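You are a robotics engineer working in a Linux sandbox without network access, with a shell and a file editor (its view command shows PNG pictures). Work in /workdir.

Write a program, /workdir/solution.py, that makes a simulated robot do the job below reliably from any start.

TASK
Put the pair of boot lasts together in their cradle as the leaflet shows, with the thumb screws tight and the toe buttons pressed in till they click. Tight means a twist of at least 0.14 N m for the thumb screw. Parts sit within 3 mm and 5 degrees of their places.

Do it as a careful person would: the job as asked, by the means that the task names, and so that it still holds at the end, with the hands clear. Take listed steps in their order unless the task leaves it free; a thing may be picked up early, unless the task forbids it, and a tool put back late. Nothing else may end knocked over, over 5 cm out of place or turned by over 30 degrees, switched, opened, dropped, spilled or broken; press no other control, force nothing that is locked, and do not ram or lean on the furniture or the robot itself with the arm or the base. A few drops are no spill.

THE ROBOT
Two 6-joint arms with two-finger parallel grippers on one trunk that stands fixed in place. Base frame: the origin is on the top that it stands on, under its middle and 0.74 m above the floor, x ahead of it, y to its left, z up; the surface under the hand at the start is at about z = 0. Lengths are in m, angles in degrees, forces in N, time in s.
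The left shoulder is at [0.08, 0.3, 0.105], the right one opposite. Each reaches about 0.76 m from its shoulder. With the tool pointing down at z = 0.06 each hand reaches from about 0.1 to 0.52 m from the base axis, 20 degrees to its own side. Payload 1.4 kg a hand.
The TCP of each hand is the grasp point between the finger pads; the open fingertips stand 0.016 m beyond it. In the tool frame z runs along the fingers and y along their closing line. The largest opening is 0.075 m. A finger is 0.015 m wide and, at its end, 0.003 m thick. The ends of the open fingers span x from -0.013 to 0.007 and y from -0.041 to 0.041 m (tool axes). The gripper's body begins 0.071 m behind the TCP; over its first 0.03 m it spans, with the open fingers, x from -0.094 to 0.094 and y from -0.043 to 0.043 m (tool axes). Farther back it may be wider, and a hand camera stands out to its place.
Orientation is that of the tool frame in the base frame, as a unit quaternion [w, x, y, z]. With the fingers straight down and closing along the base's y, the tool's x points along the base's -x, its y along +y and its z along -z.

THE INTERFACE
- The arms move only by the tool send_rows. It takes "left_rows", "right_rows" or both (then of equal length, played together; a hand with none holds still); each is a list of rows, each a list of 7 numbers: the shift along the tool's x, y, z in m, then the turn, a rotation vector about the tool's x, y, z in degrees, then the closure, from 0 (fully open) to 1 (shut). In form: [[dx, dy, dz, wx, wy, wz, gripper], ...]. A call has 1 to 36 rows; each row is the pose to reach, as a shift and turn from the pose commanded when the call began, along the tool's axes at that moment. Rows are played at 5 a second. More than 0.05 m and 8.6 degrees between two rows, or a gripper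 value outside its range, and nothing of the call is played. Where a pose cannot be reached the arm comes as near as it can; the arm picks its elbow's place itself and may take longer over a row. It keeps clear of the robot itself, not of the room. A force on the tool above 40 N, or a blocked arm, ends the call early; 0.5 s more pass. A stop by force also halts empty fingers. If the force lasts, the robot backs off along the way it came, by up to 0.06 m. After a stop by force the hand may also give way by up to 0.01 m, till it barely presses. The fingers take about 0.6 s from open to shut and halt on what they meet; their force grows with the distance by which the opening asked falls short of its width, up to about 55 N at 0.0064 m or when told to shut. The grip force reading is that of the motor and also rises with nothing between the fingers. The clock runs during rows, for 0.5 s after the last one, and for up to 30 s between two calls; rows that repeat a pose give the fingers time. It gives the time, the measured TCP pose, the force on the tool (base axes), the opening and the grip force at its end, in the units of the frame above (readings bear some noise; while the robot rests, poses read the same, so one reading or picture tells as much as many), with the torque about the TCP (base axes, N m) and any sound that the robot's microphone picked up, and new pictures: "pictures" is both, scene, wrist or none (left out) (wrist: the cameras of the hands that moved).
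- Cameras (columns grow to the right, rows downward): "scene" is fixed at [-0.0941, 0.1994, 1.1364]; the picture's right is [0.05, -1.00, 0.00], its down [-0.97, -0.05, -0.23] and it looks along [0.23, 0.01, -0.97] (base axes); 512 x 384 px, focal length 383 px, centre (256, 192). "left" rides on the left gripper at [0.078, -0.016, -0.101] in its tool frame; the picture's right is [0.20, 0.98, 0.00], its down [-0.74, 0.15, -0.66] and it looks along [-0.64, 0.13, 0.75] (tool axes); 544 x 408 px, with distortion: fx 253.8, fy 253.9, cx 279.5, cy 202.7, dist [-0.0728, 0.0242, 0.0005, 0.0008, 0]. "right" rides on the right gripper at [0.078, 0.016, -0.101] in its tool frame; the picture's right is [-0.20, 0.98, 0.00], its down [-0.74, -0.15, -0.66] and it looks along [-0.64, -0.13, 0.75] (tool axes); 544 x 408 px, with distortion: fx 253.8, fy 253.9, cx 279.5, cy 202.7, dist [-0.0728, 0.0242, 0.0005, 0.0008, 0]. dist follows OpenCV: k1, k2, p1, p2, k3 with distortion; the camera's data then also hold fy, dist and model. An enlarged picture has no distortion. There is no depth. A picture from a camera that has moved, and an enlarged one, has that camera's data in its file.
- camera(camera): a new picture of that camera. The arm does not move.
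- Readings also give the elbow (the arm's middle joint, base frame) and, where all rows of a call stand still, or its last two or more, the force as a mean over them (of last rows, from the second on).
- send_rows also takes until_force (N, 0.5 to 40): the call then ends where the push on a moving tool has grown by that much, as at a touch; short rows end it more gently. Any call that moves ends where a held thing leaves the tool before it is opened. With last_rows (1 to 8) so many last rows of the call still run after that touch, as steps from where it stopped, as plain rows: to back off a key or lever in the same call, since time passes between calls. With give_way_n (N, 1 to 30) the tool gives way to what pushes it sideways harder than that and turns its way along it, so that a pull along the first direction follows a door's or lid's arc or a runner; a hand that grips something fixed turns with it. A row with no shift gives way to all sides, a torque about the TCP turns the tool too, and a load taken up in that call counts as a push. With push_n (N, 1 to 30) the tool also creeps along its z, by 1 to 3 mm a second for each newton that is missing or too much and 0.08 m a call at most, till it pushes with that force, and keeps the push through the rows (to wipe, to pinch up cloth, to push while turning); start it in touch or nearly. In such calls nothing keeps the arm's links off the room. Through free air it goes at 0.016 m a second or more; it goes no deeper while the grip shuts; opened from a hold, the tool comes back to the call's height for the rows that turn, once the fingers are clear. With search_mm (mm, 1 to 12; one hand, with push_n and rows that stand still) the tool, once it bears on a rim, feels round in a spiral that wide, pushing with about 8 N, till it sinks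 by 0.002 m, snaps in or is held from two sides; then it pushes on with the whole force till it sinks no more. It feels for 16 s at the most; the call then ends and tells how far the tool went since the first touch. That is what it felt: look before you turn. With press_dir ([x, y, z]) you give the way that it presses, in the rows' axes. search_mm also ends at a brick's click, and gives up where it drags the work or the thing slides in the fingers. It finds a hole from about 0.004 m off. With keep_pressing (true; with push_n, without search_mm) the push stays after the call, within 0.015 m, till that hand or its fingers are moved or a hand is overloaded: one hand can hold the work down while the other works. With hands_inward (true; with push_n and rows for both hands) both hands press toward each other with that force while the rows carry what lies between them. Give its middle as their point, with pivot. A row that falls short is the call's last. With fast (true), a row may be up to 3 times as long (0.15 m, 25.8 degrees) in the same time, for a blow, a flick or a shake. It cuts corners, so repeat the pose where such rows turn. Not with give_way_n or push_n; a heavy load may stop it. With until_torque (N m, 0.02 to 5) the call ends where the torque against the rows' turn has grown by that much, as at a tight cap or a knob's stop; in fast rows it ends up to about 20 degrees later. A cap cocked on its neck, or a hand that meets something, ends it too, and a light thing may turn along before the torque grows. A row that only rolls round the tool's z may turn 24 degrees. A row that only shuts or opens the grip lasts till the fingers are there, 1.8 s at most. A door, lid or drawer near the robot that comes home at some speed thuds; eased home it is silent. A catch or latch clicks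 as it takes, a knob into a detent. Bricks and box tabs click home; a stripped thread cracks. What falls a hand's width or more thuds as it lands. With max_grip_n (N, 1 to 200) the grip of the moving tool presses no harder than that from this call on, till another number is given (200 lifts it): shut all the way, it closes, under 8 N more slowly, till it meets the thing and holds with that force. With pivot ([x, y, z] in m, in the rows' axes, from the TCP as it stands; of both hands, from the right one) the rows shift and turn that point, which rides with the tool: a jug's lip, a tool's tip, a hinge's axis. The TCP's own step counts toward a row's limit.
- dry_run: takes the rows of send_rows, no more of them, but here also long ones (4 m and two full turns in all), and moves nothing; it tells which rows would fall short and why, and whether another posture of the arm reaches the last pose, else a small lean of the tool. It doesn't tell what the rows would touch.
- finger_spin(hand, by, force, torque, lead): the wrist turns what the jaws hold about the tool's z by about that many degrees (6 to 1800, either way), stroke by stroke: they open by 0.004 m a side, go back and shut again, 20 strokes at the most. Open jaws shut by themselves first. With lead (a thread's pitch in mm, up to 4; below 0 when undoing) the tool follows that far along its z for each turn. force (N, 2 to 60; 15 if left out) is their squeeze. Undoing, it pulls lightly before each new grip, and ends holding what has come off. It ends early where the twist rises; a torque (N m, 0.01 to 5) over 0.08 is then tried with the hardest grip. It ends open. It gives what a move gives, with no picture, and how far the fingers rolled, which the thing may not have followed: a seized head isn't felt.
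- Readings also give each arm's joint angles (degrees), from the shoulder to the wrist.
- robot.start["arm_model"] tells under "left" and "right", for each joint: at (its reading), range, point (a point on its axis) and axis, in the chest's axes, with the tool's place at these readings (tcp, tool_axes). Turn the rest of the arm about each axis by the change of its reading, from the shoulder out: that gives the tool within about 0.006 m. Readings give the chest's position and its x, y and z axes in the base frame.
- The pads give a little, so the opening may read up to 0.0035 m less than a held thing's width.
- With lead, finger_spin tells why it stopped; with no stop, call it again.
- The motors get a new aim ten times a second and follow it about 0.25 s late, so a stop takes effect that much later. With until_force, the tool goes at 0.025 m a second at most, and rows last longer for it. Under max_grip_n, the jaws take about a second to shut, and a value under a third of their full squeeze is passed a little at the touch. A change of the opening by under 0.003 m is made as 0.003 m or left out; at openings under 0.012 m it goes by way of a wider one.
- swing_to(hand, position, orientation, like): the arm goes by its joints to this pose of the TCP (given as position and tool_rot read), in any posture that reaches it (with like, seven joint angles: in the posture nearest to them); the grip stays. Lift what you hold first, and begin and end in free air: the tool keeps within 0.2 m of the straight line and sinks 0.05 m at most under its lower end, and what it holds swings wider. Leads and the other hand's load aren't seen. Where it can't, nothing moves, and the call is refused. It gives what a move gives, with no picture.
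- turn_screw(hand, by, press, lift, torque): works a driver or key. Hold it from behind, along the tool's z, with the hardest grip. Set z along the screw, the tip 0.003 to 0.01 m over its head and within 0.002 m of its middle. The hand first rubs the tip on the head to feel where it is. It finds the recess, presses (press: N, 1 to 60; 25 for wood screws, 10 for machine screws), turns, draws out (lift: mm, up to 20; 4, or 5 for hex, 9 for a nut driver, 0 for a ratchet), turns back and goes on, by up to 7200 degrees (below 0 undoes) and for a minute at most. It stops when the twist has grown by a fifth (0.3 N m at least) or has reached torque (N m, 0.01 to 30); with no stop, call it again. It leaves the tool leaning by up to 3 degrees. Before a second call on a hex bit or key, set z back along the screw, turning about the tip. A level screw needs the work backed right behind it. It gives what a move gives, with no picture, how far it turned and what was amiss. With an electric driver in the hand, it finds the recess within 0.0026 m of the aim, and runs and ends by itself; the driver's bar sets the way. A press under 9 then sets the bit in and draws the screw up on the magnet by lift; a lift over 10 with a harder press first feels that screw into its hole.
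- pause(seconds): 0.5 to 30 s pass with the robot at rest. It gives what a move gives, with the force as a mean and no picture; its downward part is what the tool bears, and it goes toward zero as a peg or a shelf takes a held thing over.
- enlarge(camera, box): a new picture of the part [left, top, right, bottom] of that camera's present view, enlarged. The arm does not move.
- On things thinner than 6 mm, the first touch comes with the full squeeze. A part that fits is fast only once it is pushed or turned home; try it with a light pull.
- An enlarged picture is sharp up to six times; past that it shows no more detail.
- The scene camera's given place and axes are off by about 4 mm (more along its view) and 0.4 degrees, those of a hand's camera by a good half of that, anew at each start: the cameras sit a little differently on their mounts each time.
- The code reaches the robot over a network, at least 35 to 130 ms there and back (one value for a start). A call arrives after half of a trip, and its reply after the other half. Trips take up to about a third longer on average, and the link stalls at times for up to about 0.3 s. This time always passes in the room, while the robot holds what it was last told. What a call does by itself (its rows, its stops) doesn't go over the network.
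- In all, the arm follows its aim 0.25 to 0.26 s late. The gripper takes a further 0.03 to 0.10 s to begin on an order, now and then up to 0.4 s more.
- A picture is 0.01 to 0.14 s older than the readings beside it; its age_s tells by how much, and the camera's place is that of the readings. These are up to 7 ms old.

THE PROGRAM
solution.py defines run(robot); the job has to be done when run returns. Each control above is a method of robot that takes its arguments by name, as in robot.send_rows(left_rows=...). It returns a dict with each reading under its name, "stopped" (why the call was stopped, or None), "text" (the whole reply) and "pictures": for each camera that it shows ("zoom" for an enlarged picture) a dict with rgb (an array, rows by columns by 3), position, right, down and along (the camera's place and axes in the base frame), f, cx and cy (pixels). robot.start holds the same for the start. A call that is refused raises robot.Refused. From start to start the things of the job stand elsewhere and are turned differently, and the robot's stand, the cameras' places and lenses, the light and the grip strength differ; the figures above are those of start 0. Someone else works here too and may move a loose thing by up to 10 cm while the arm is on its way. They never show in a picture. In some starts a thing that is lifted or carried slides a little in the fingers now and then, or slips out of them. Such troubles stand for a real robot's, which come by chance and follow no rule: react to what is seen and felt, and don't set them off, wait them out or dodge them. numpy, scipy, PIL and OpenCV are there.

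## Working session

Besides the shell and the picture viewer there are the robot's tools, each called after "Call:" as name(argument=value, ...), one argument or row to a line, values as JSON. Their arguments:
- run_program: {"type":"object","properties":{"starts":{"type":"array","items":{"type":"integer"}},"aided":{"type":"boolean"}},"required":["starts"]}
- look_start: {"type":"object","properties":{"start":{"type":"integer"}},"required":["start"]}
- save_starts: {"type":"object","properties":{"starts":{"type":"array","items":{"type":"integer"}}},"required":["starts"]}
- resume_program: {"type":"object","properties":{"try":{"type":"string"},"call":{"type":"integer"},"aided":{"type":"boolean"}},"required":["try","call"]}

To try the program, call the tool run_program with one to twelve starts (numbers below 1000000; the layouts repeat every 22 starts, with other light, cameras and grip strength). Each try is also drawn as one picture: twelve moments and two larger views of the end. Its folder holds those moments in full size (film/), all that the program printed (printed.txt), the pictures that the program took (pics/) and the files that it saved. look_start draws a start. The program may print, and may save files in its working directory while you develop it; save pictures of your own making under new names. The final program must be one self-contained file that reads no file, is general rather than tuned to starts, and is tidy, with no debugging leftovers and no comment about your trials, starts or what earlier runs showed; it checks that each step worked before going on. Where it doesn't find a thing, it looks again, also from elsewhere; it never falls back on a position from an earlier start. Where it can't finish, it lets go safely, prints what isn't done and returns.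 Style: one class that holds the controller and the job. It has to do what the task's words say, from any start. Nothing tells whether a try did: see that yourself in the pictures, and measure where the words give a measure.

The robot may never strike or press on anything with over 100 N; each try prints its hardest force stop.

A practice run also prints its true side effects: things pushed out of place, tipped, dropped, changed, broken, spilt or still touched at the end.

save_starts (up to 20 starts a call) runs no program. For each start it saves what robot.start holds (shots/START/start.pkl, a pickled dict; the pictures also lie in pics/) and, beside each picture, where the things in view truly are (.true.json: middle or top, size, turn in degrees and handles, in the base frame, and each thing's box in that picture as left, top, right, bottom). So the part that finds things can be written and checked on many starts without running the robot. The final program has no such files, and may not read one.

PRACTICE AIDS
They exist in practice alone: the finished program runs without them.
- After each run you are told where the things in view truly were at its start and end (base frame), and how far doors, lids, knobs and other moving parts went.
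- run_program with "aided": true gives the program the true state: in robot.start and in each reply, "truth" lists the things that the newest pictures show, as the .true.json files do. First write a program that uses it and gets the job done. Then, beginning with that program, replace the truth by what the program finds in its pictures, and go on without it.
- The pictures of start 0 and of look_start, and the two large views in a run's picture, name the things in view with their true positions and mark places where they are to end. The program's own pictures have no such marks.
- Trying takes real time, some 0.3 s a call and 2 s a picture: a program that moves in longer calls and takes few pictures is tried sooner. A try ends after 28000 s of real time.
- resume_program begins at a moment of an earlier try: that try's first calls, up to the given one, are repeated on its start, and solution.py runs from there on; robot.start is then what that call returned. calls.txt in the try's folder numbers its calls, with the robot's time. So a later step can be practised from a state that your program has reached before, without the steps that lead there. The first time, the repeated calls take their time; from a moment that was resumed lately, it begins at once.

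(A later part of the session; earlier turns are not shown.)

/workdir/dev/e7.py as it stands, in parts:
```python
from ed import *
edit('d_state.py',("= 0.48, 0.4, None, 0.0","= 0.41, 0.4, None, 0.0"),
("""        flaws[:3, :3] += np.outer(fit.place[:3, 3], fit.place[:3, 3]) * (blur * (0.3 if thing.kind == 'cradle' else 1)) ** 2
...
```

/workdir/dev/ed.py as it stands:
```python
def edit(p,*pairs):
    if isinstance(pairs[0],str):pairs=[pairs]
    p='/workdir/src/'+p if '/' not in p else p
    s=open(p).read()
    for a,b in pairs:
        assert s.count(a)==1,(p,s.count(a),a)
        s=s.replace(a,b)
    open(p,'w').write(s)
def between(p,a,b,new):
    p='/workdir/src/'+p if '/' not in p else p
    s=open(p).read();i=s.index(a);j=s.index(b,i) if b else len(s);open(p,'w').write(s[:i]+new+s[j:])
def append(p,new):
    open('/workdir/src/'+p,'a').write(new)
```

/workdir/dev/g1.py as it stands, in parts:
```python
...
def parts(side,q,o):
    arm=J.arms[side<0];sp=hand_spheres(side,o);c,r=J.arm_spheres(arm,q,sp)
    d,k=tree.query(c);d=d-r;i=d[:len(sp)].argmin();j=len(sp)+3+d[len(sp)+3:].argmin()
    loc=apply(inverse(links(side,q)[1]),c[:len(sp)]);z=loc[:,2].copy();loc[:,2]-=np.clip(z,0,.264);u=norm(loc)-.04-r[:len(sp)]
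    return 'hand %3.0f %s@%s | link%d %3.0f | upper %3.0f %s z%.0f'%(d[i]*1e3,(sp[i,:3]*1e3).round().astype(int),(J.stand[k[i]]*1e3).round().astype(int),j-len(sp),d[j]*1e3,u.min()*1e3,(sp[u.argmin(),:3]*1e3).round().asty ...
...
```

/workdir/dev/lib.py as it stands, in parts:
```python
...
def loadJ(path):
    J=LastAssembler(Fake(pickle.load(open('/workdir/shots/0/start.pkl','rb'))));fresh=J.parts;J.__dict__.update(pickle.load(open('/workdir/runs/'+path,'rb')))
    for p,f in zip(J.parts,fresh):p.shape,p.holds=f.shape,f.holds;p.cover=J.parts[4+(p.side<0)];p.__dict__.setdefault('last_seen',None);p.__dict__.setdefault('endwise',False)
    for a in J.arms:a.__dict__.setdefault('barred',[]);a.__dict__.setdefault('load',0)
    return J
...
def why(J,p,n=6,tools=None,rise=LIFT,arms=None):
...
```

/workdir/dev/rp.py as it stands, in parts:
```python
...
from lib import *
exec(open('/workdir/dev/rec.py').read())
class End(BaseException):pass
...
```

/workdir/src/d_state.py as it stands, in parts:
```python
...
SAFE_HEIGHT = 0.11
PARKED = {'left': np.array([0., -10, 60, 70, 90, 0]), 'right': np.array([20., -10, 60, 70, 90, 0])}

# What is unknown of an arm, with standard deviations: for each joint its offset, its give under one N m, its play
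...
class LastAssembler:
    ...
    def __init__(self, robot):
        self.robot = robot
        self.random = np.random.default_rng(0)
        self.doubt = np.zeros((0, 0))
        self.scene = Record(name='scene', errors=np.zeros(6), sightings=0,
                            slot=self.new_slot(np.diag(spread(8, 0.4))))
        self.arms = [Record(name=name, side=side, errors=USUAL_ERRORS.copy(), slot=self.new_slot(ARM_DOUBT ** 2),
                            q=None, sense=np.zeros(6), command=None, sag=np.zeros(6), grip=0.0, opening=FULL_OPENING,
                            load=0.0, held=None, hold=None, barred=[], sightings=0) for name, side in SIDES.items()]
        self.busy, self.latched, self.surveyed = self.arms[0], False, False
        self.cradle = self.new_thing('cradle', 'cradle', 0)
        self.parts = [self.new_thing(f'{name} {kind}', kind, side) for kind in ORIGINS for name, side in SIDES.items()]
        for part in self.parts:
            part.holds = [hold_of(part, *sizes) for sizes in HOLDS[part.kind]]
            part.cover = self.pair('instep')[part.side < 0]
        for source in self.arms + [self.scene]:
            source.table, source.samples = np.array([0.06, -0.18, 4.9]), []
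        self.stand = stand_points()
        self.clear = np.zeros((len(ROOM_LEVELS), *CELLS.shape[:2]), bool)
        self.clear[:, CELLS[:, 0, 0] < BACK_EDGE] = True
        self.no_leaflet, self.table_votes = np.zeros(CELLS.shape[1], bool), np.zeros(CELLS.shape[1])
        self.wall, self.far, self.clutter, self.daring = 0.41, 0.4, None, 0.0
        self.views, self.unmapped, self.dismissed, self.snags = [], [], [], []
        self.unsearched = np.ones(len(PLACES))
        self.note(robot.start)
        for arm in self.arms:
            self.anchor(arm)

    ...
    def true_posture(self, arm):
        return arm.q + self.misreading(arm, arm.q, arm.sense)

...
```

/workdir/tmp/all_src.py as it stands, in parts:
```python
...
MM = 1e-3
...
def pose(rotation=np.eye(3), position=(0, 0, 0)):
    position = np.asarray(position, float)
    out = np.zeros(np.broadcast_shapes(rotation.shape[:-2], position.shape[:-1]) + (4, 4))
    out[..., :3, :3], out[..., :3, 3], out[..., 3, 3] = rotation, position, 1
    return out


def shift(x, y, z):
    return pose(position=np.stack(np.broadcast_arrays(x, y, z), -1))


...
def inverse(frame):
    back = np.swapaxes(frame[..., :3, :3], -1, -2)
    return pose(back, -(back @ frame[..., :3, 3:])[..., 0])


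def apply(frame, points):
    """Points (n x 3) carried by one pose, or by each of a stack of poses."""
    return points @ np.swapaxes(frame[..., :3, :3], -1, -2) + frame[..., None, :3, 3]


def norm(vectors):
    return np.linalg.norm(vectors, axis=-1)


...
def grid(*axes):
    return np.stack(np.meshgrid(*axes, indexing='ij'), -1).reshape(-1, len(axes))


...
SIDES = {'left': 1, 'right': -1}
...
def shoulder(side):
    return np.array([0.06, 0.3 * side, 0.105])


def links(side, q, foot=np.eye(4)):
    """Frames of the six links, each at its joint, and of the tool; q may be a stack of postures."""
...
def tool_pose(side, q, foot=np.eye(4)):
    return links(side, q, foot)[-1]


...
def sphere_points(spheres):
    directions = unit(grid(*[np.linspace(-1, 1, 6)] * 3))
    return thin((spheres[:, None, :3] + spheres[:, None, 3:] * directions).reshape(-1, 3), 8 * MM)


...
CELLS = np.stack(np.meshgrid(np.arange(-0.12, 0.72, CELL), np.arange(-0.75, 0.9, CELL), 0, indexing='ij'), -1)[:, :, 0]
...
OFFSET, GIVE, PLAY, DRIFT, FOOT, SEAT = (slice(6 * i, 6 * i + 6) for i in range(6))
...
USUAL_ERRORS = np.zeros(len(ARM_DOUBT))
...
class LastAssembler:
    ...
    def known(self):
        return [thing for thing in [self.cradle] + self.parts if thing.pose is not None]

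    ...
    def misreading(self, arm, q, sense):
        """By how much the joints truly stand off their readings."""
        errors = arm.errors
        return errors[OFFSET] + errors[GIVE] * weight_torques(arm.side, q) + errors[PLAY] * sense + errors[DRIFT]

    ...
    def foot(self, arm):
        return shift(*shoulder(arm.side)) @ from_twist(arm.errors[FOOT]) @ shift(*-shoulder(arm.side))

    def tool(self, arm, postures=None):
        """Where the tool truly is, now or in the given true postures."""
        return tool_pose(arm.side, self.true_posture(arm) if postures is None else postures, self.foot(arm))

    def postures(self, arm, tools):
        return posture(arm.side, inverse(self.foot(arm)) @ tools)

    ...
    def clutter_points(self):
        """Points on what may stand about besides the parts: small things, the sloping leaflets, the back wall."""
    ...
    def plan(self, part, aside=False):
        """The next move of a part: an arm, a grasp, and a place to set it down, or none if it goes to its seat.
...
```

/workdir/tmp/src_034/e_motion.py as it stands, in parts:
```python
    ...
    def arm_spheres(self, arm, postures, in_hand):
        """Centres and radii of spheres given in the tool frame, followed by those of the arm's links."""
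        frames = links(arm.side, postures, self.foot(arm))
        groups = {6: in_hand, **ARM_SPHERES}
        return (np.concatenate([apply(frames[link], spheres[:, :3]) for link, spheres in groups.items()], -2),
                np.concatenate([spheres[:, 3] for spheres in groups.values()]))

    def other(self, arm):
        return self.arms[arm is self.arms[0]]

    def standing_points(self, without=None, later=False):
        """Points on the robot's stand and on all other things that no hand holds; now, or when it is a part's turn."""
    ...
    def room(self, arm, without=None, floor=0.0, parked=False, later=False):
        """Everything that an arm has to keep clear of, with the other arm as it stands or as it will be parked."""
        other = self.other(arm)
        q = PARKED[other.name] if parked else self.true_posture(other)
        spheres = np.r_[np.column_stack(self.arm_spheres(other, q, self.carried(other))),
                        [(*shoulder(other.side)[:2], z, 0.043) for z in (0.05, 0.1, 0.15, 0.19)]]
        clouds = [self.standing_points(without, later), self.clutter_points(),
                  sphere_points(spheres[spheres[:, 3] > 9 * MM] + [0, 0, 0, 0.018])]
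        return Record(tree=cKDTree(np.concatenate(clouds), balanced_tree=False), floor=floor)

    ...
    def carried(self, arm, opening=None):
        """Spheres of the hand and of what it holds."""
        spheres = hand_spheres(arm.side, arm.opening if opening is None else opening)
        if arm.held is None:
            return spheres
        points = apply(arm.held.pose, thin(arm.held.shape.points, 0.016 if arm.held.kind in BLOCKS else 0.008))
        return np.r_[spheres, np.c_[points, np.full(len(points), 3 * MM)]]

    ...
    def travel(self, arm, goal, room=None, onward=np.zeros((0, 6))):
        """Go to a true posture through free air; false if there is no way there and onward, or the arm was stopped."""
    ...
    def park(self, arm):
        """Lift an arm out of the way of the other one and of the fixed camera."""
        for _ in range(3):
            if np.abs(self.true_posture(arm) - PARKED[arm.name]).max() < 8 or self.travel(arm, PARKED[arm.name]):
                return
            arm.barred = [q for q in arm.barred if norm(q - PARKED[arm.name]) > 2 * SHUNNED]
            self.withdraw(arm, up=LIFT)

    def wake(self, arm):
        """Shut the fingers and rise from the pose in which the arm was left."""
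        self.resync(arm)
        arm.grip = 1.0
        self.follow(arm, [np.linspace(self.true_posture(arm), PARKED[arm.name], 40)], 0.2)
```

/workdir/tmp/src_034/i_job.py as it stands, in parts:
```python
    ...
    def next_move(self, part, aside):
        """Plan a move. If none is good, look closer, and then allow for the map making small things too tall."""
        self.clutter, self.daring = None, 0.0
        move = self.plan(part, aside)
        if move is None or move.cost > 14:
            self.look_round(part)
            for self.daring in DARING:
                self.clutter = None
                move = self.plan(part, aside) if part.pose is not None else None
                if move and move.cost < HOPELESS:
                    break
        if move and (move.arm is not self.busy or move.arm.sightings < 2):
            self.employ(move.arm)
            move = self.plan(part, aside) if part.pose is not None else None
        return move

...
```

View /workdir/tmp/m.png

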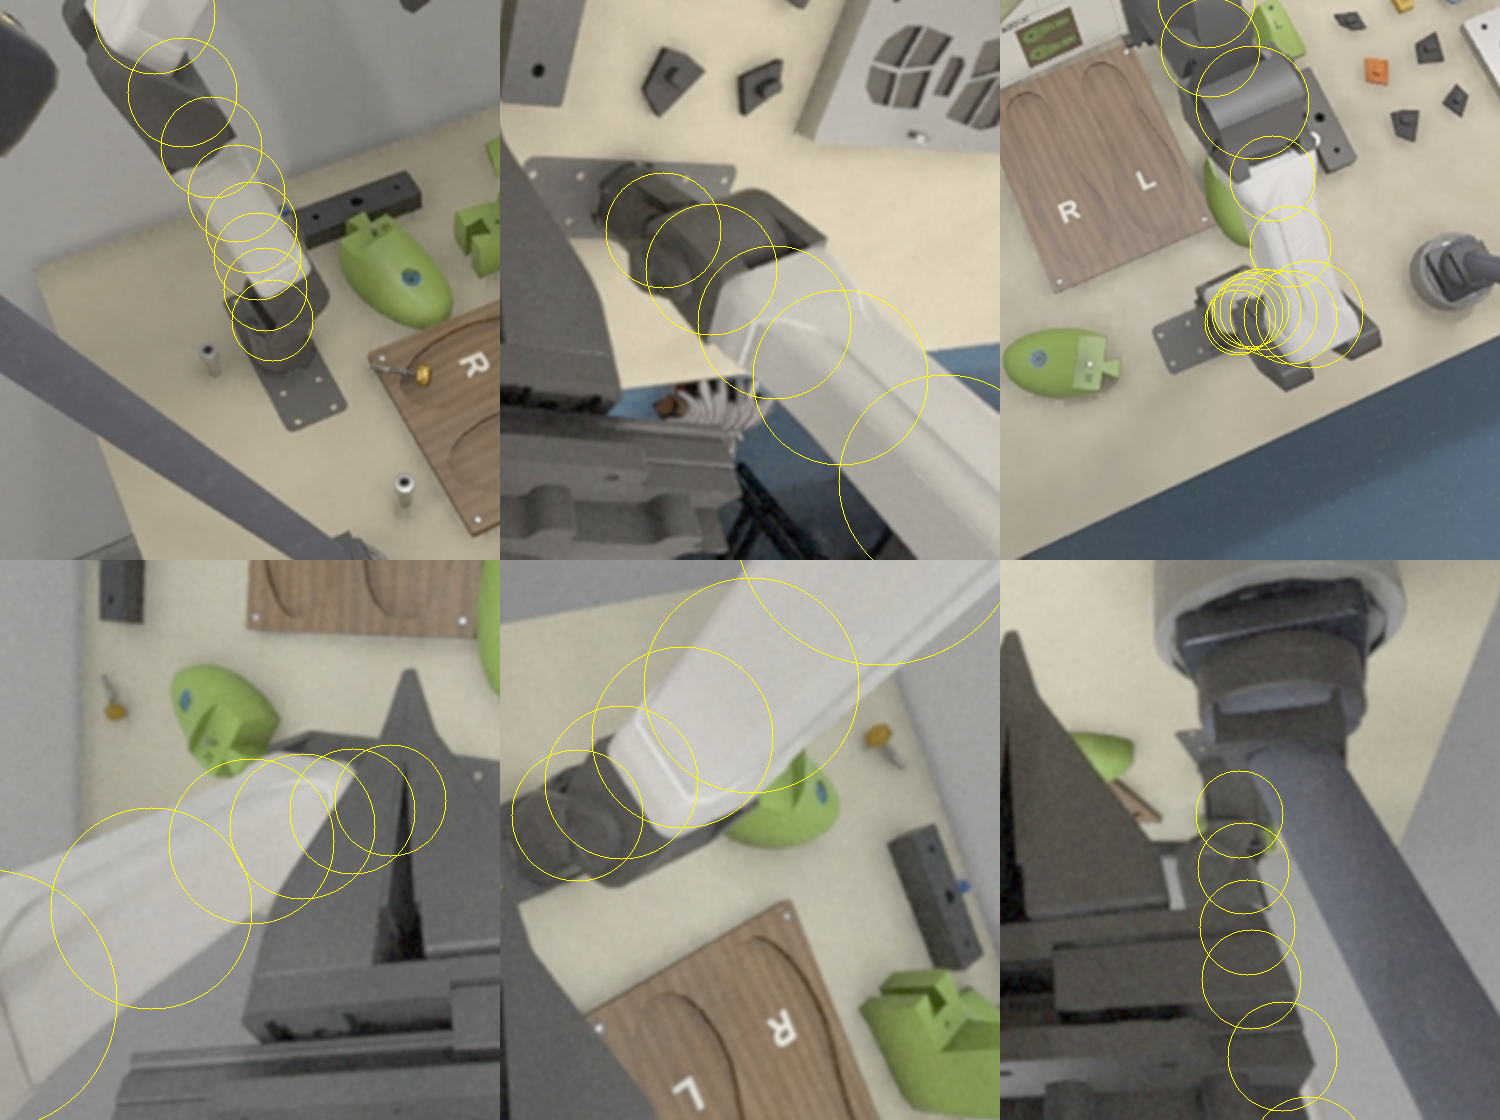

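```bash
cd /workdir/dev; export OMP_NUM_THREADS=1 OPENBLAS_NUM_THREADS=1; cat > e.py <<'EOF'
from ed import *
edit('e_motion.py',
('''        spheres = np.r_[np.column_stack(self.arm_spheres(other, q, self.carried(other))),
                        [(*shoulder(other.side)[:2], z, 0.043) for z in (0.05, 0.1, 0.15, 0.19)]]
        clouds = [self.standing_points(without, later), self.clutter_points(),
                  sphere_points(spheres[spheres[:, 3] > 9 * MM] + [0, 0, 0, 0.018])]
''','''        spheres = np.column_stack(self.arm_spheres(other, q, self.carried(other)))
        root = apply(links(other.side, q)[1], grid([0], [0], np.arange(0, 0.15, 0.035)))
        spheres = np.r_[spheres[spheres[:, 3] > 9 * MM] + [0, 0, 0, 0.018], np.c_[root, np.full(len(root), 0.048)]]
        clouds = [self.standing_points(without, later), self.clutter_points(), sphere_points(spheres)]
'''),
('''        frames = links(arm.side, postures, self.foot(arm))
        groups''','''        frames = links(arm.side, postures, self.foot(arm))
        frames[1] = inverse(self.foot(arm)) @ frames[1]
        groups'''))
EOF
python3 e.py
cat > t39.py <<'EOF'
from lib import *
J=loadJ('034_start29/J_935.pkl');J.snags=[]
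p=J.parts[9];d=np.array([.285,.13,0])-J.cradle.pose[:3,3]
for t in J.known():t.pose=shift(*d)@t.pose
p.pose=shift(-.015,.308,.038);J.clutter=None;J.daring=0
J.clear[:,(norm(CELLS[...,:2]-p.pose[:2,3])<.05)]=True
q0=np.array([0.4,25.8,75.5,81.2,89.8,0.4])
def seterr(a,off):
    a.errors=USUAL_ERRORS.copy();a.errors[:6]=off;a.barred=[]
    a.errors[FOOT.start:FOOT.start+3]+=tool_pose(a.side,q0)[:3,3]-J.tool(a,q0+J.misreading(a,q0,np.zeros(6)))[:3,3]
for l,r in ((-5.6,0),(-5.6,4),(-5.6,-4),(-3,0),(-1.5,0),(0,0),(3,0),(5,0)):
    seterr(J.arms[0],[0,0,0,l,0,0]);seterr(J.arms[1],[0,0,0,r,0,0])
    if l==-5.6:why(J,p,3,arms=J.arms[1:])
    m=J.plan(p);print(l,r,m and (m.arm.name,round(m.cost,1),m.hold.opening,m.leaving and m.leaving.places[0,:3,3],J.postures(m.arm,p.pose@m.grasp).round()),flush=True)
EOF
python3 t39.py
```

```text
r tilt -59 roll 0 [99. 39. 89. -8. 97.  5.] spare [69. 73. 64.] slack -10.9 way 2 [-74. -25. -86.  22.] at [ 10. 258. 196.] vs [ 20. 264. 207.]
r tilt -59 roll 0 [99. 40. 88. -7. 97.  5.] spare [68. 73. 63.] slack -11.2 way 2 [-74. -25. -86.  22.] at [ 10. 262. 195.] vs [ 20. 264. 207.]
r tilt -52 roll 0 [102.  44.  73.  14. 111.  18.] spare [53. 61. 46.] slack -11.2 way 2 [-74. -25. -86.  22.] at [  0. 268. 202.] vs [  8. 272. 215.]
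-5.6 0 None
r tilt -59 roll 0 [101.  39.  88.  -6.  99.   6.] spare [68. 71. 62.] slack -10.9 way 2 [-74. -25. -86.  22.] at [ 10. 258. 196.] vs [ 20. 264. 207.]
r tilt -59 roll 0 [101.  40.  86.  -6.  99.   6.] spare [66. 71. 61.] slack -11.2 way 2 [-74. -25. -86.  22.] at [ 10. 262. 195.] vs [ 20. 264. 207.]
r tilt -52 roll 0 [104.  45.  70.  16. 112.  19.] spare [50. 59. 43.] slack -11.2 way 2 [-74. -25. -86.  22.] at [  0. 268. 202.] vs [  8. 272. 215.]
-5.6 4 None
r tilt -59 roll 0 [97. 39. 90. -9. 96.  4.] spare [70. 74. 65.] slack -10.9 way 2 [-74. -25. -86.  22.] at [ 10. 258. 196.] vs [ 20. 264. 207.]
r tilt -59 roll 0 [97. 39. 89. -8. 96.  4.] spare [69. 75. 64.] slack -11.2 way 2 [-74. -25. -86.  22.] at [ 10. 262. 195.] vs [ 20. 264. 207.]
r tilt -52 roll 0 [100.  44.  75.  12. 109.  16.] spare [55. 63. 48.] slack -11.2 way 2 [-74. -25. -86.  22.] at [  0. 268. 202.] vs [  8. 272. 215.]
-5.6 -4 None
-3 0 None
-1.5 0 None
0 0 ('left', np.float64(7.2), 24, array([0.384, 0.378, 0.038]), array([150.,  -2., 142.,  67.,  80.,  18.]))
3 0 ('left', np.float64(1.3), 33, None, array([157., -11., 139.,  72.,  81.,  21.]))
5 0 ('left', np.float64(1.1), 33, None, array([161., -17., 139.,  71.,  83.,  25.]))
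```

```bash
cd /workdir/dev; export OMP_NUM_THREADS=1 OPENBLAS_NUM_THREADS=1; grep -n "PARKED" ../src/*; cat > e.py <<'EOF'
from ed import *
edit('e_motion.py',
('q = PARKED[other.name] if parked','q = other.parked if parked'),
('''            if np.abs(self.true_posture(arm) - PARKED[arm.name]).max() < 8 or self.travel(arm, PARKED[arm.name]):''',
'''            if np.abs(self.true_posture(arm) - arm.parked).max() < 8 or self.travel(arm, arm.parked):'''),
('norm(q - PARKED[arm.name])','norm(q - arm.parked)'),
('self.true_posture(arm), PARKED[arm.name], 40','self.true_posture(arm), arm.parked, 40'))
edit('d_state.py',
('''load=0.0, held=None, hold=None, barred=[], sightings=0) for name, side in SIDES.items()]''',
 '''load=0.0, held=None, hold=None, barred=[], sightings=0, parked=PARKED[name])
                     for name, side in SIDES.items()]'''),
('''PARKED = {'left': np.array([0., -10, 60, 70, 90, 0]), 'right': np.array([20., -10, 60, 70, 90, 0])}
''','''
# Where the arms wait, and how one bows from there to let the other reach behind its shoulder.
PARKED = {'left': np.array([0., -10, 60, 70, 90, 0]), 'right': np.array([20., -10, 60, 70, 90, 0])}
BOW = np.array([0, 28, -28, 0, 0, 0])
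'''))
edit('i_job.py',
('''        self.clutter, self.daring = None, 0.0
        move = self.plan(part, aside)
''','''        self.clutter, self.daring = None, 0.0
        for arm in self.arms:
            offset = (part.pose[:3, 3] - shoulder(arm.side))[:2]
            arm.parked = PARKED[arm.name] + BOW * (offset[0] < 0 and norm(offset) < 0.14)
        move = self.plan(part, aside)
'''))
for f in ('rec.py','lib.py'):
    edit('/workdir/dev/'+f,("a.__dict__.setdefault('load',0)","a.__dict__.setdefault('load',0);a.__dict__.setdefault('parked',PARKED[a.name])"))
EOF
python3 e.py; sed -i 's/^q0=/J.arms[0].parked=PARKED["left"]+BOW\nq0=/' t39.py; python3 t39.py
```

```text
../src/d_state.py:21:PARKED = {'left': np.array([0., -10, 60, 70, 90, 0]), 'right': np.array([20., -10, 60, 70, 90, 0])}
../src/e_motion.py:29:        q = PARKED[other.name] if parked else self.true_posture(other)
../src/e_motion.py:240:            if np.abs(self.true_posture(arm) - PARKED[arm.name]).max() < 8 or self.travel(arm, PARKED[arm.name]):
../src/e_motion.py:242:            arm.barred = [q for q in arm.barred if norm(q - PARKED[arm.name]) > 2 * SHUNNED]
../src/e_motion.py:249:        self.follow(arm, [np.linspace(self.true_posture(arm), PARKED[arm.name], 40)], 0.2)
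r tilt -45 roll 0 [101.  50.  58.  30. 107.  19.] spare [38. 46. 27.] slack -2.6 way 0 [-52. -28. -34.  11.] at [ 12. 303. 108.] vs [ 22. 308. 113.]
r tilt -59 roll 0 [99. 39. 89. -8. 97.  5.] spare [69. 73. 64.] slack -3.0 way 0 [-52. -28. -34.  11.] at [ 13. 292. 106.] vs [ 22. 292. 113.]
r tilt -59 roll 0 [99. 39. 88. -7. 97.  5.] spare [68. 73. 63.] slack -3.1 way 0 [-52. -28. -34.  11.] at [ 12. 295. 107.] vs [ 22. 292. 113.]
-5.6 0 ('right', np.float64(7.2), 26.5, array([ 0.336, -0.102,  0.038]), array([101.,  45.,  73.,  12., 106.,  14.]))
r tilt -52 roll 0 [103.  47.  68.  16. 112.  19.] spare [48. 57. 41.] slack -0.0 way 0 [-76. -30. -58.  14.] at [ 13. 295. 138.] vs [ 26. 293. 125.]
r tilt -52 roll 0 [103.  46.  69.  16. 112.  19.] spare [49. 58. 41.] slack -0.3 way 0 [-52. -28. -34.  11.] at [ 11. 298. 106.] vs [ 22. 292. 113.]
r tilt -52 roll 0 [104.  46.  69.  16. 112.  19.] spare [49. 58. 41.] slack -1.3 way 0 [-52. -28. -34.  11.] at [ 10. 297. 108.] vs [ 22. 292. 113.]
-5.6 4 ('right', np.float64(6.9), 26.5, array([ 0.336, -0.102,  0.038]), array([103.,  47.,  68.,  16., 112.,  19.]))
r tilt -59 roll 0 [97. 39. 90. -9. 96.  4.] spare [70. 74. 65.] slack -3.0 way 0 [-52. -28. -34.  11.] at [ 13. 292. 106.] vs [ 22. 292. 113.]
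r tilt -59 roll 0 [97. 39. 89. -8. 96.  4.] spare [69. 75. 64.] slack -3.1 way 0 [-52. -28. -34.  11.] at [ 13. 295. 107.] vs [ 22. 292. 113.]
r tilt -59 roll 0 [97. 39. 89. -8. 96.  4.] spare [69. 75. 64.] slack -3.3 way 0 [  85.   16. -108.   21.] at [-31. 163.  23.] vs [ 24. 200.   3.]
-5.6 -4 ('right', np.float64(8.9), 26.5, array([ 0.36 , -0.126,  0.038]), array([ 98.,  42.,  77.,   9., 100.,   8.]))
-3 0 ('right', np.float64(7.2), 26.5, array([ 0.312, -0.102,  0.038]), array([101.,  45.,  73.,  12., 106.,  14.]))
-1.5 0 ('right', np.float64(7.2), 26.5, array([ 0.336, -0.102,  0.038]), array([101.,  45.,  73.,  12., 106.,  14.]))
0 0 ('right', np.float64(7.1), 26.5, array([ 0.36 , -0.102,  0.038]), array([101.,  45.,  73.,  12., 106.,  14.]))
3 0 ('left', np.float64(1.3), 33, None, array([157., -11., 139.,  72.,  81.,  21.]))
5 0 ('left', np.float64(1.1), 33, None, array([161., -17., 139.,  71.,  83.,  25.]))
```

```bash
cd /workdir; grep -n "self\.log\|def log" src/*.py | cut -c1-170; awk 'length>120{print FILENAME":"FNR": "length}' src/*.py; python3 -c "import pyflakes" ; python3 -c "import pycodestyle"; sed -n 1,200p src/b_shapes.py
```

```text
src/e_motion.py:126:            self.log('resync refused')
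src/e_motion.py:179:        self.log('~', learn, due - arm.q, (self.tool(arm)[:3, 3] - self.tool(arm, legs[-1][-1])[:3, 3]) / MM, legs[-1][-1] - legs[0][0])
src/e_motion.py:182:            self.log('touch', reply[f'{arm.name}_wrist_force'])
src/e_motion.py:206:            self.log('barred', arm.name, postures[short[0]], short[0], len(short), guard_gap(postures[short[0]] - arm.errors[OFFSET]) / MM, text.parti
src/f_search.py:95:            (surprise > 15 or best.share < 0.55) and self.log('reg', lengths, best.share, surprise, to_twist(inverse(place) @ best.place) / np.r_[[MM] 
src/f_search.py:247:        self.log('fallen?', spot, len(planes) - 1)
src/f_search.py:264:                self.log('   ', np.array([fit.share for fit in fits]), -place[2, :3], place[:3, 3] / MM, norm(first - second).max() / MM)
src/f_search.py:295:        self.log(pair[0].kind, [(o[1].name[0], round(float(o[0]), 2)) for o in outcomes])
src/f_search.py:366:        self.log(part.name, clue.tint, spot, fit and round(fit.share, 2), len(tried))
src/f_search.py:378:    def log(self, *items):
src/h_handle.py:63:        self.log('snagged', arm.load, tips[distances.argmin()] / MM, distances / MM)
src/h_handle.py:103:        self.log('closed', part.name, arm.opening, to_twist(grasp @ held))
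src/h_handle.py:121:            self.log('slipped', arm.held.name, self.world_pose(arm.held)[:3, 3])
src/h_handle.py:136:                self.log('hemmed', arm.opening)
src/h_handle.py:238:            self.log('aim', part.name, seen, round(self.miss(arm, goal(offset), apply(part.pose, foot)) / MM, 1), [n[0] + n.split()[-1][0] for n in se
src/h_handle.py:256:                self.log('feel')
src/h_handle.py:266:            self.log('stage', offset, to_twist(inverse(self.seat(part)) @ self.world_pose(part)) / np.r_[[MM] * 3, [DEGREE] * 3])
src/h_handle.py:275:        self.log('pushed', force, reply.get('heard'), self.tool(arm)[:3, 3] / MM, reply[arm.name + '_wrist_force'])
src/h_handle.py:293:        self.log('lean', scores[:2], scores[2::2].max(), scores[3::2].max())
src/h_handle.py:317:            self.log('seated?', part.name, seen and to_twist(inverse(self.seat(part)) @ part.pose) / np.r_[[MM] * 3, [DEGREE] * 3])
src/h_handle.py:341:        self.log('proud', part.name, (part.pose[:3, 3] - self.seat(part)[:3, 3]) / MM)
src/h_handle.py:380:            self.log('stroke', firm, turned, here - first, arm.opening, reply and (reply['stopped'], reply[arm.name + '_wrist_torque'], reply[arm.name
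src/h_handle.py:400:        self.log('over', screw.name, arm.name, len(grasps))
src/h_handle.py:416:        self.log('over', button.name, arm.name, costs.min())
src/h_handle.py:423:        self.log('pressed', self.latched, proud)
src/i_job.py:48:            self.log('in hand', to_twist(move.grasp @ part.pose) / np.r_[[MM] * 3, [DEGREE] * 3])
src/i_job.py:88:            self.log('move', part.name, move and (move.arm.name, round(move.cost, 1), move.leaving and round(np.arccos(move.leaving.places[0, 2, 2]) / DEG
src/i_job.py:133:            self.log('review', fore.name, fore.seated and (fore.pose - self.seat(fore))[:3, 3] / MM)
src/i_job.py:146:                self.log('DONE' if part.done else 'FAILED', part.name)
src/c_vision.py:80: 124
src/c_vision.py:152: 121
src/c_wgrasp.py:40: 128
src/c_wgrasp.py:62: 121
src/c_wgrasp.py:95: 123
src/e_motion.py:179: 136
src/e_motion.py:206: 168
src/e_motion.py:229: 121
src/f_search.py:95: 170
src/f_search.py:138: 122
src/f_search.py:264: 137
src/f_search.py:265: 122
src/f_search.py:337: 121
src/g_plan.py:112: 121
src/g_plan.py:131: 121
src/h_handle.py:238: 191
src/h_handle.py:266: 129
src/h_handle.py:317: 131
src/h_handle.py:380: 279
src/i_job.py:88: 192


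# ----------------------------------------------------------------------------------------------------- shapes

# Cross-sections of the left last: distance from the heel, height, then the left and the right flank at LEVELS.
LEVELS = np.array([0, 0.07, 0.18, 0.32, 0.48, 0.64, 0.78, 0.9, 0.97, 1])
SECTIONS = np.array("""
      0.0 45.9    4.2   4.3   4.4   4.3   4.0   3.5   3.0   2.5   2.1   1.9
                 -4.2  -4.3  -4.3  -4.2  -3.8  -3.3  -2.8  -2.3  -2.0  -1.7
      3.8 77.4   12.8  13.4  13.8  13.6  12.5  10.8   9.1   7.5   6.5   5.9
                -12.6 -13.3 -13.7 -13.4 -12.3 -10.7  -9.0  -7.4  -6.4  -5.9
     15.0 98.0   23.1  24.4  25.0  24.5  22.9  20.1  17.1  14.3  12.3  11.1
                -23.0 -24.3 -25.0 -24.5 -22.8 -20.0 -17.0 -14.3 -12.3 -11.1
     35.0 98.0   28.5  30.4  31.2  30.6  28.4  25.0  21.1  17.7  15.3  13.8
                -28.3 -30.2 -31.0 -30.4 -28.2 -24.8 -21.0 -17.6 -15.2 -13.7
     60.6 98.0   29.3  31.2  32.1  31.4  29.2  25.7  21.8  18.2  15.8  14.2
                -28.4 -30.3 -31.0 -30.4 -28.1 -24.7 -21.1 -17.7 -15.4 -13.7
     88.2 98.0   30.3  32.4  33.3  32.8  30.3  26.7  22.5  19.0  16.5  14.7
                -27.4 -29.3 -30.1 -29.7 -27.5 -24.1 -20.4 -17.2 -14.9 -13.3
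    103.3 98.0   32.6  34.3  35.4  34.9  32.4  28.3  24.1  20.2  17.5  15.7
                -27.1 -28.8 -30.1 -29.7 -27.5 -23.8 -20.1 -16.8 -14.6 -13.3
    115.1 97.9   34.4  36.5  37.3  36.5  34.0  29.9  25.4  21.4  18.5  16.6
                -27.2 -29.3 -30.1 -29.6 -27.5 -24.2 -20.5 -17.2 -14.9 -13.3
    137.0 84.7   38.7  40.6  41.1  40.4  37.9  34.4  29.3  24.3  20.4  17.9
                -30.6 -32.5 -33.0 -32.4 -30.4 -27.6 -23.4 -19.3 -16.2 -14.2
    155.1 72.8   43.1  44.8  45.3  44.4  41.8  37.8  32.8  26.6  21.2  17.7
                -36.1 -37.6 -38.1 -37.4 -35.3 -31.9 -27.5 -22.0 -17.3 -14.4
    171.2 61.9   45.1  46.6  47.1  46.3  43.9  40.1  34.7  27.2  20.1  15.3
                -41.1 -42.6 -42.9 -42.2 -40.0 -36.5 -31.7 -24.7 -18.2 -13.8
    190.6 49.3   44.1  45.5  45.9  45.3  43.1  39.8  34.4  26.6  18.8  14.0
                -45.4 -46.7 -47.0 -46.3 -44.0 -40.3 -34.9 -27.5 -20.0 -15.6
    215.5 39.2   40.3  41.5  41.9  41.3  39.5  36.4  31.8  24.9  17.9  13.8
                -44.1 -45.5 -45.9 -45.2 -43.1 -39.7 -34.7 -27.5 -20.2 -15.8
    240.2 33.3   31.7  32.7  33.0  32.6  31.1  28.7  25.2  19.8  14.4  11.2
                -38.6 -39.6 -40.0 -39.4 -37.6 -34.6 -30.5 -24.4 -18.3 -14.5
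    257.3 28.7   20.8  21.6  21.8  21.6  20.6  18.8  16.4  12.5   8.5   6.2
                -28.9 -29.6 -29.7 -29.3 -28.0 -25.7 -22.5 -17.8 -13.2 -10.3
    267.1 22.0   10.8  11.1  11.3  11.2  10.6   9.7   8.4   6.4   4.3   3.2
                -16.9 -17.2 -17.2 -16.9 -16.0 -14.5 -12.7  -9.9  -7.2  -5.5
    270.3 16.3    3.5   3.4   3.3   3.1   2.9   2.6   2.1   1.6   1.1   0.9
                 -5.5  -5.3  -4.9  -4.5  -4.0  -3.3  -2.4  -1.3  -0.4   0.2
""".split(), float).reshape(-1, 22)
DECK, CROWN, WALL, SLOT, JOINT, STEP = 50, 98, 88.2, 115, 137, 171.2
BORE, SCREW_HOLE, DOWEL, SOCKET, SOCKET_FLOOR = 37, 101, (153.3, 1.9), 220.3, 34.3

# Where each part's origin lies in the finished last.
ORIGINS = {'fore': (192, 0, 0), 'heel': (66, 0, 0), 'instep': (126, 0, DECK), 'screw': (SCREW_HOLE, 0, CROWN + 6),
           'thimble': (BORE, 0, CROWN + 4), 'button': (SOCKET, 0, SOCKET_FLOOR + 6)}
BLOCKS = ('fore', 'heel', 'instep')

# The cradle: half its length and width, its heights, one pocket's outline and where a last's heel lies in it.
PLATE, PLATE_TOP, POCKET_FLOOR = np.array([148, 120]), 12, 5
POCKET = np.array([
    (-135.3, 52), (-131.5, 39.5), (-122, 27), (-104.5, 17), (-80, 11.3), (-55, 10), (-35, 14.3), (-20, 18.7),
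    (-2, 23.7), (20, 26.7), (48, 26.7), (75, 26), (100, 25.7), (120.5, 31.7), (132, 43), (136, 52.5), (136, 63),
    (132, 72.5), (120.5, 83.5), (100, 89.5), (75, 90.5), (48, 91.7), (20, 95.7), (-2, 99.5), (-20, 103.3),
    (-35, 105.3), (-55, 104.3), (-80, 100.3), (-104.5, 91.5), (-122, 80), (-131.5, 70), (-135.3, 62)])
HEEL_IN_CRADLE = (135.3, 58)

# Turned parts: radius and height from the tip up, with the origin in the middle of the head.
PROFILES = {'screw': [(2.2, -59), (2.9, -58), (2.9, -6), (10.2, -6), (11, -5.2), (11, 5), (10, 6)],
            'thimble': [(6, -38), (7, -37), (7, -4), (10.5, -4), (10.5, 3.3), (9.8, 4)],
            'button': [(2.8, -13), (3.8, -12), (3.8, -6), (7, -6), (7, 4), (5, 6)]}
THIMBLE_BORE = 5.2


def circle(x, y, z, radius, corners=20):
    angles = np.arange(corners) * 2 * np.pi / corners
    return np.c_[x + radius * np.cos(angles), y + radius * np.sin(angles), np.broadcast_to(z, corners)]


def rectangle(x0, x1, y0, y1, z):
    return np.array([(x0, y0, z), (x1, y0, z), (x1, y1, z), (x0, y1, z)], float)


def closed(line):
    return np.r_[line, line[:1]]


def flank(along, side, low=0.0, high=CROWN):
    row = np.array([np.interp(along, SECTIONS[:, 0], column) for column in SECTIONS.T])
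    heights = low + LEVELS * (min(high, row[1]) - low)
    widths = np.interp(heights, LEVELS * row[1], row[2:12] if side > 0 else row[12:])
    return np.c_[np.full(len(LEVELS), along), widths, heights]


def loft(stations, low=0.0, high=CROWN):
    return np.array([np.r_[flank(along, 1, low, high), flank(along, -1, low, high)[::-1]] for along in stations])


def ridges(rings, columns=(0, 9, 10, 19)):
    return [rings[:, column] for column in columns]


def heel_model():
    back, front = loft(SECTIONS[:6, 0]), loft([WALL, SLOT], high=DECK)
    skins = [back, front]
    lines = ridges(back, (0, 19)) + ridges(back[2:], (9, 10)) + ridges(front) + [
        back[2, 9:11], back[0, [0, 19]], closed(loft([WALL], DECK)[0]), closed(circle(BORE, 0, CROWN, 7.4)),
        closed(circle(SCREW_HOLE, 0, DECK, 3.3, 12)), closed(rectangle(SLOT, SLOT, -13.5, 13.5, DECK)[1:3])]
    for side in (1, -1):
        outer = [flank(along, side, high=DECK) for along in (SLOT, JOINT)]
        cheek = np.array([np.r_[edge, edge[::-1] * [1, 0, 1] + [0, side * width, 0]]
                          for edge, width in zip(outer, (13.5, 7.95))])
        skins.append(cheek)
        lines += ridges(cheek) + [closed(cheek[1]), cheek[0, [10, 19]]]
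    return skins, lines


def instep_model():
    body = loft([WALL + 0.1, *SECTIONS[6:10, 0], STEP - 0.5], low=DECK)
    return [body], ridges(body, (0, 19)) + ridges(body[:3], (9, 10)) + [
        closed(body[0]), closed(body[-1]), closed(circle(SCREW_HOLE, 0, CROWN, 3.6, 12))]


def fore_model():
    deck, toe = loft([JOINT + 0.1, SECTIONS[9, 0], STEP], high=DECK), loft(SECTIONS[10:, 0])
    tenon = np.array([[(JOINT, neck, z), (end, wide, z), (end, -wide, z), (JOINT, -neck, z)] for z, end, neck, wide in
                      ((0, 115.1, 7.5, 13), (44.3, 115.1, 7.5, 13), (48.9, 116.9, 5.7, 10.8))])
    dowel = np.array([circle(*DOWEL, z, radius, 10) for z, radius in ((DECK, 3.2), (56.3, 3.2), (59.9, 2.2))])
    rim = circle(SOCKET, 0, 0, 11)
    rim[:, 2] = np.interp(rim[:, 0], SECTIONS[:, 0], SECTIONS[:, 1]) + 0.6
    return [deck, toe, tenon, dowel], ridges(deck) + ridges(toe, (0, 19)) + ridges(tenon, range(4)) + [
        closed(deck[0]), toe[-1, [0, 19]], closed(loft([STEP], DECK)[0]), tenon[0], tenon[2], closed(dowel[2]),
        closed(rim)]


def turned_model(kind):
    body = np.array([circle(0, 0, z, radius) for radius, z in PROFILES[kind]])
    rims = (0, 3, -1)
    bore = [closed(circle(0, 0, body[-1, 0, 2], THIMBLE_BORE))] if kind == 'thimble' else []
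    return [body], [closed(body[i]) for i in rims] + bore


def triangles_of(rings):
    """Outward triangles of a closed skin over a stack of rings."""
    after = np.roll(rings, -1, 1)
    faces = [np.stack([rings[:-1], after[:-1], after[1:]], -2), np.stack([rings[:-1], after[1:], rings[1:]], -2)]
    for cap in (rings[0, ::-1], rings[-1]):
        faces.append(np.stack([np.broadcast_to(cap[0], cap[2:].shape), cap[1:-1], cap[2:]], -2))
    faces = np.concatenate([face.reshape(-1, 3, 3) for face in faces])
    return faces if np.linalg.det(faces - rings.mean((0, 1))).sum() > 0 else faces[:, ::-1]


def normals_of(triangles):
    return unit(np.cross(triangles[:, 1] - triangles[:, 0], triangles[:, 2] - triangles[:, 0]))


def segments_of(lines):
    return np.concatenate([np.stack([line[:-1], line[1:]], 1) for line in lines])


def surface_points(triangles, cell):
    weights = grid(np.linspace(0, 1, 16), np.linspace(0, 1, 16))
    weights = np.c_[weights, 1 - weights.sum(1)][weights.sum(1) < 1.001]
    return thin((weights @ triangles).reshape(-1, 3), cell)


def solid(skins, lines):
    """A shape with its triangles, its sharp edges, and its smooth edges with the normals on either side."""
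    smooth, between = [], []
    for rings in skins:
        count = (len(rings) - 1) * rings.shape[1]
        facing = normals_of(triangles_of(rings))
        facing = unit(facing[:count] + facing[count:2 * count]).reshape(len(rings) - 1, -1, 3)
        smooth += [np.stack([rings[:-1], rings[1:]], -2), np.stack([rings[1:-1], np.roll(rings[1:-1], -1, 1)], -2)]
        between += [np.stack([facing, np.roll(facing, 1, 1)], -2), np.stack([facing[:-1], facing[1:]], -2)]
    triangles = np.concatenate([triangles_of(rings) for rings in skins])
    points = surface_points(triangles, 3.5 * MM)
    return Record(triangles=triangles, sharp=segments_of(lines), points=points, sparse=thin(points, 12 * MM),
                  smooth=np.concatenate([edges.reshape(-1, 2, 3) for edges in smooth]),
                  between=np.concatenate([pairs.reshape(-1, 2, 3) for pairs in between]))


def part_shape(kind, side=1):
    """The shape of a part; a block of the last has its origin in the middle of its sole and x toward the toe.

    Seams are those edges that no longer show once the instep block lies flush.
    """
    if kind in PROFILES:
        (skins, lines), origin = turned_model(kind), 0
    else:
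        skins, lines = {'heel': heel_model, 'fore': fore_model, 'instep': instep_model}[kind]()
        origin = ORIGINS[kind]
    shape = solid(*([(piece - origin) * [MM, side * MM, MM] for piece in pieces] for pieces in (skins, lines)))
    along, _, height = segments_of(lines).mean(1).T
    depth = np.min([along - WALL, STEP - along, height - DECK], 0)
    shape.seams = (np.abs(depth) < 0.6) & (kind in BLOCKS)
    return shape


def cradle_relief():
    """Heights of the cradle's half, millimetre by millimetre, with a border of table."""
    relief = np.full((PLATE[1] + 2, 2 * PLATE[0] + 3), PLATE_TOP, np.uint8)
    relief[-1] = relief[:, [0, -1]] = 0
    return cv2.fillPoly(relief, [np.int32(np.round(POCKET + [PLATE[0] + 1, 0]))], POCKET_FLOOR) * MM


RELIEF = cradle_relief()
Traceback (most recent call last):
  File "<string>", line 1, in <module>
    import pyflakes
ModuleNotFoundError: No module named 'pyflakes'
Traceback (most recent call last):
  File "<string>", line 1, in <module>
    import pycodestyle
ModuleNotFoundError: No module named 'pycodestyle'
```

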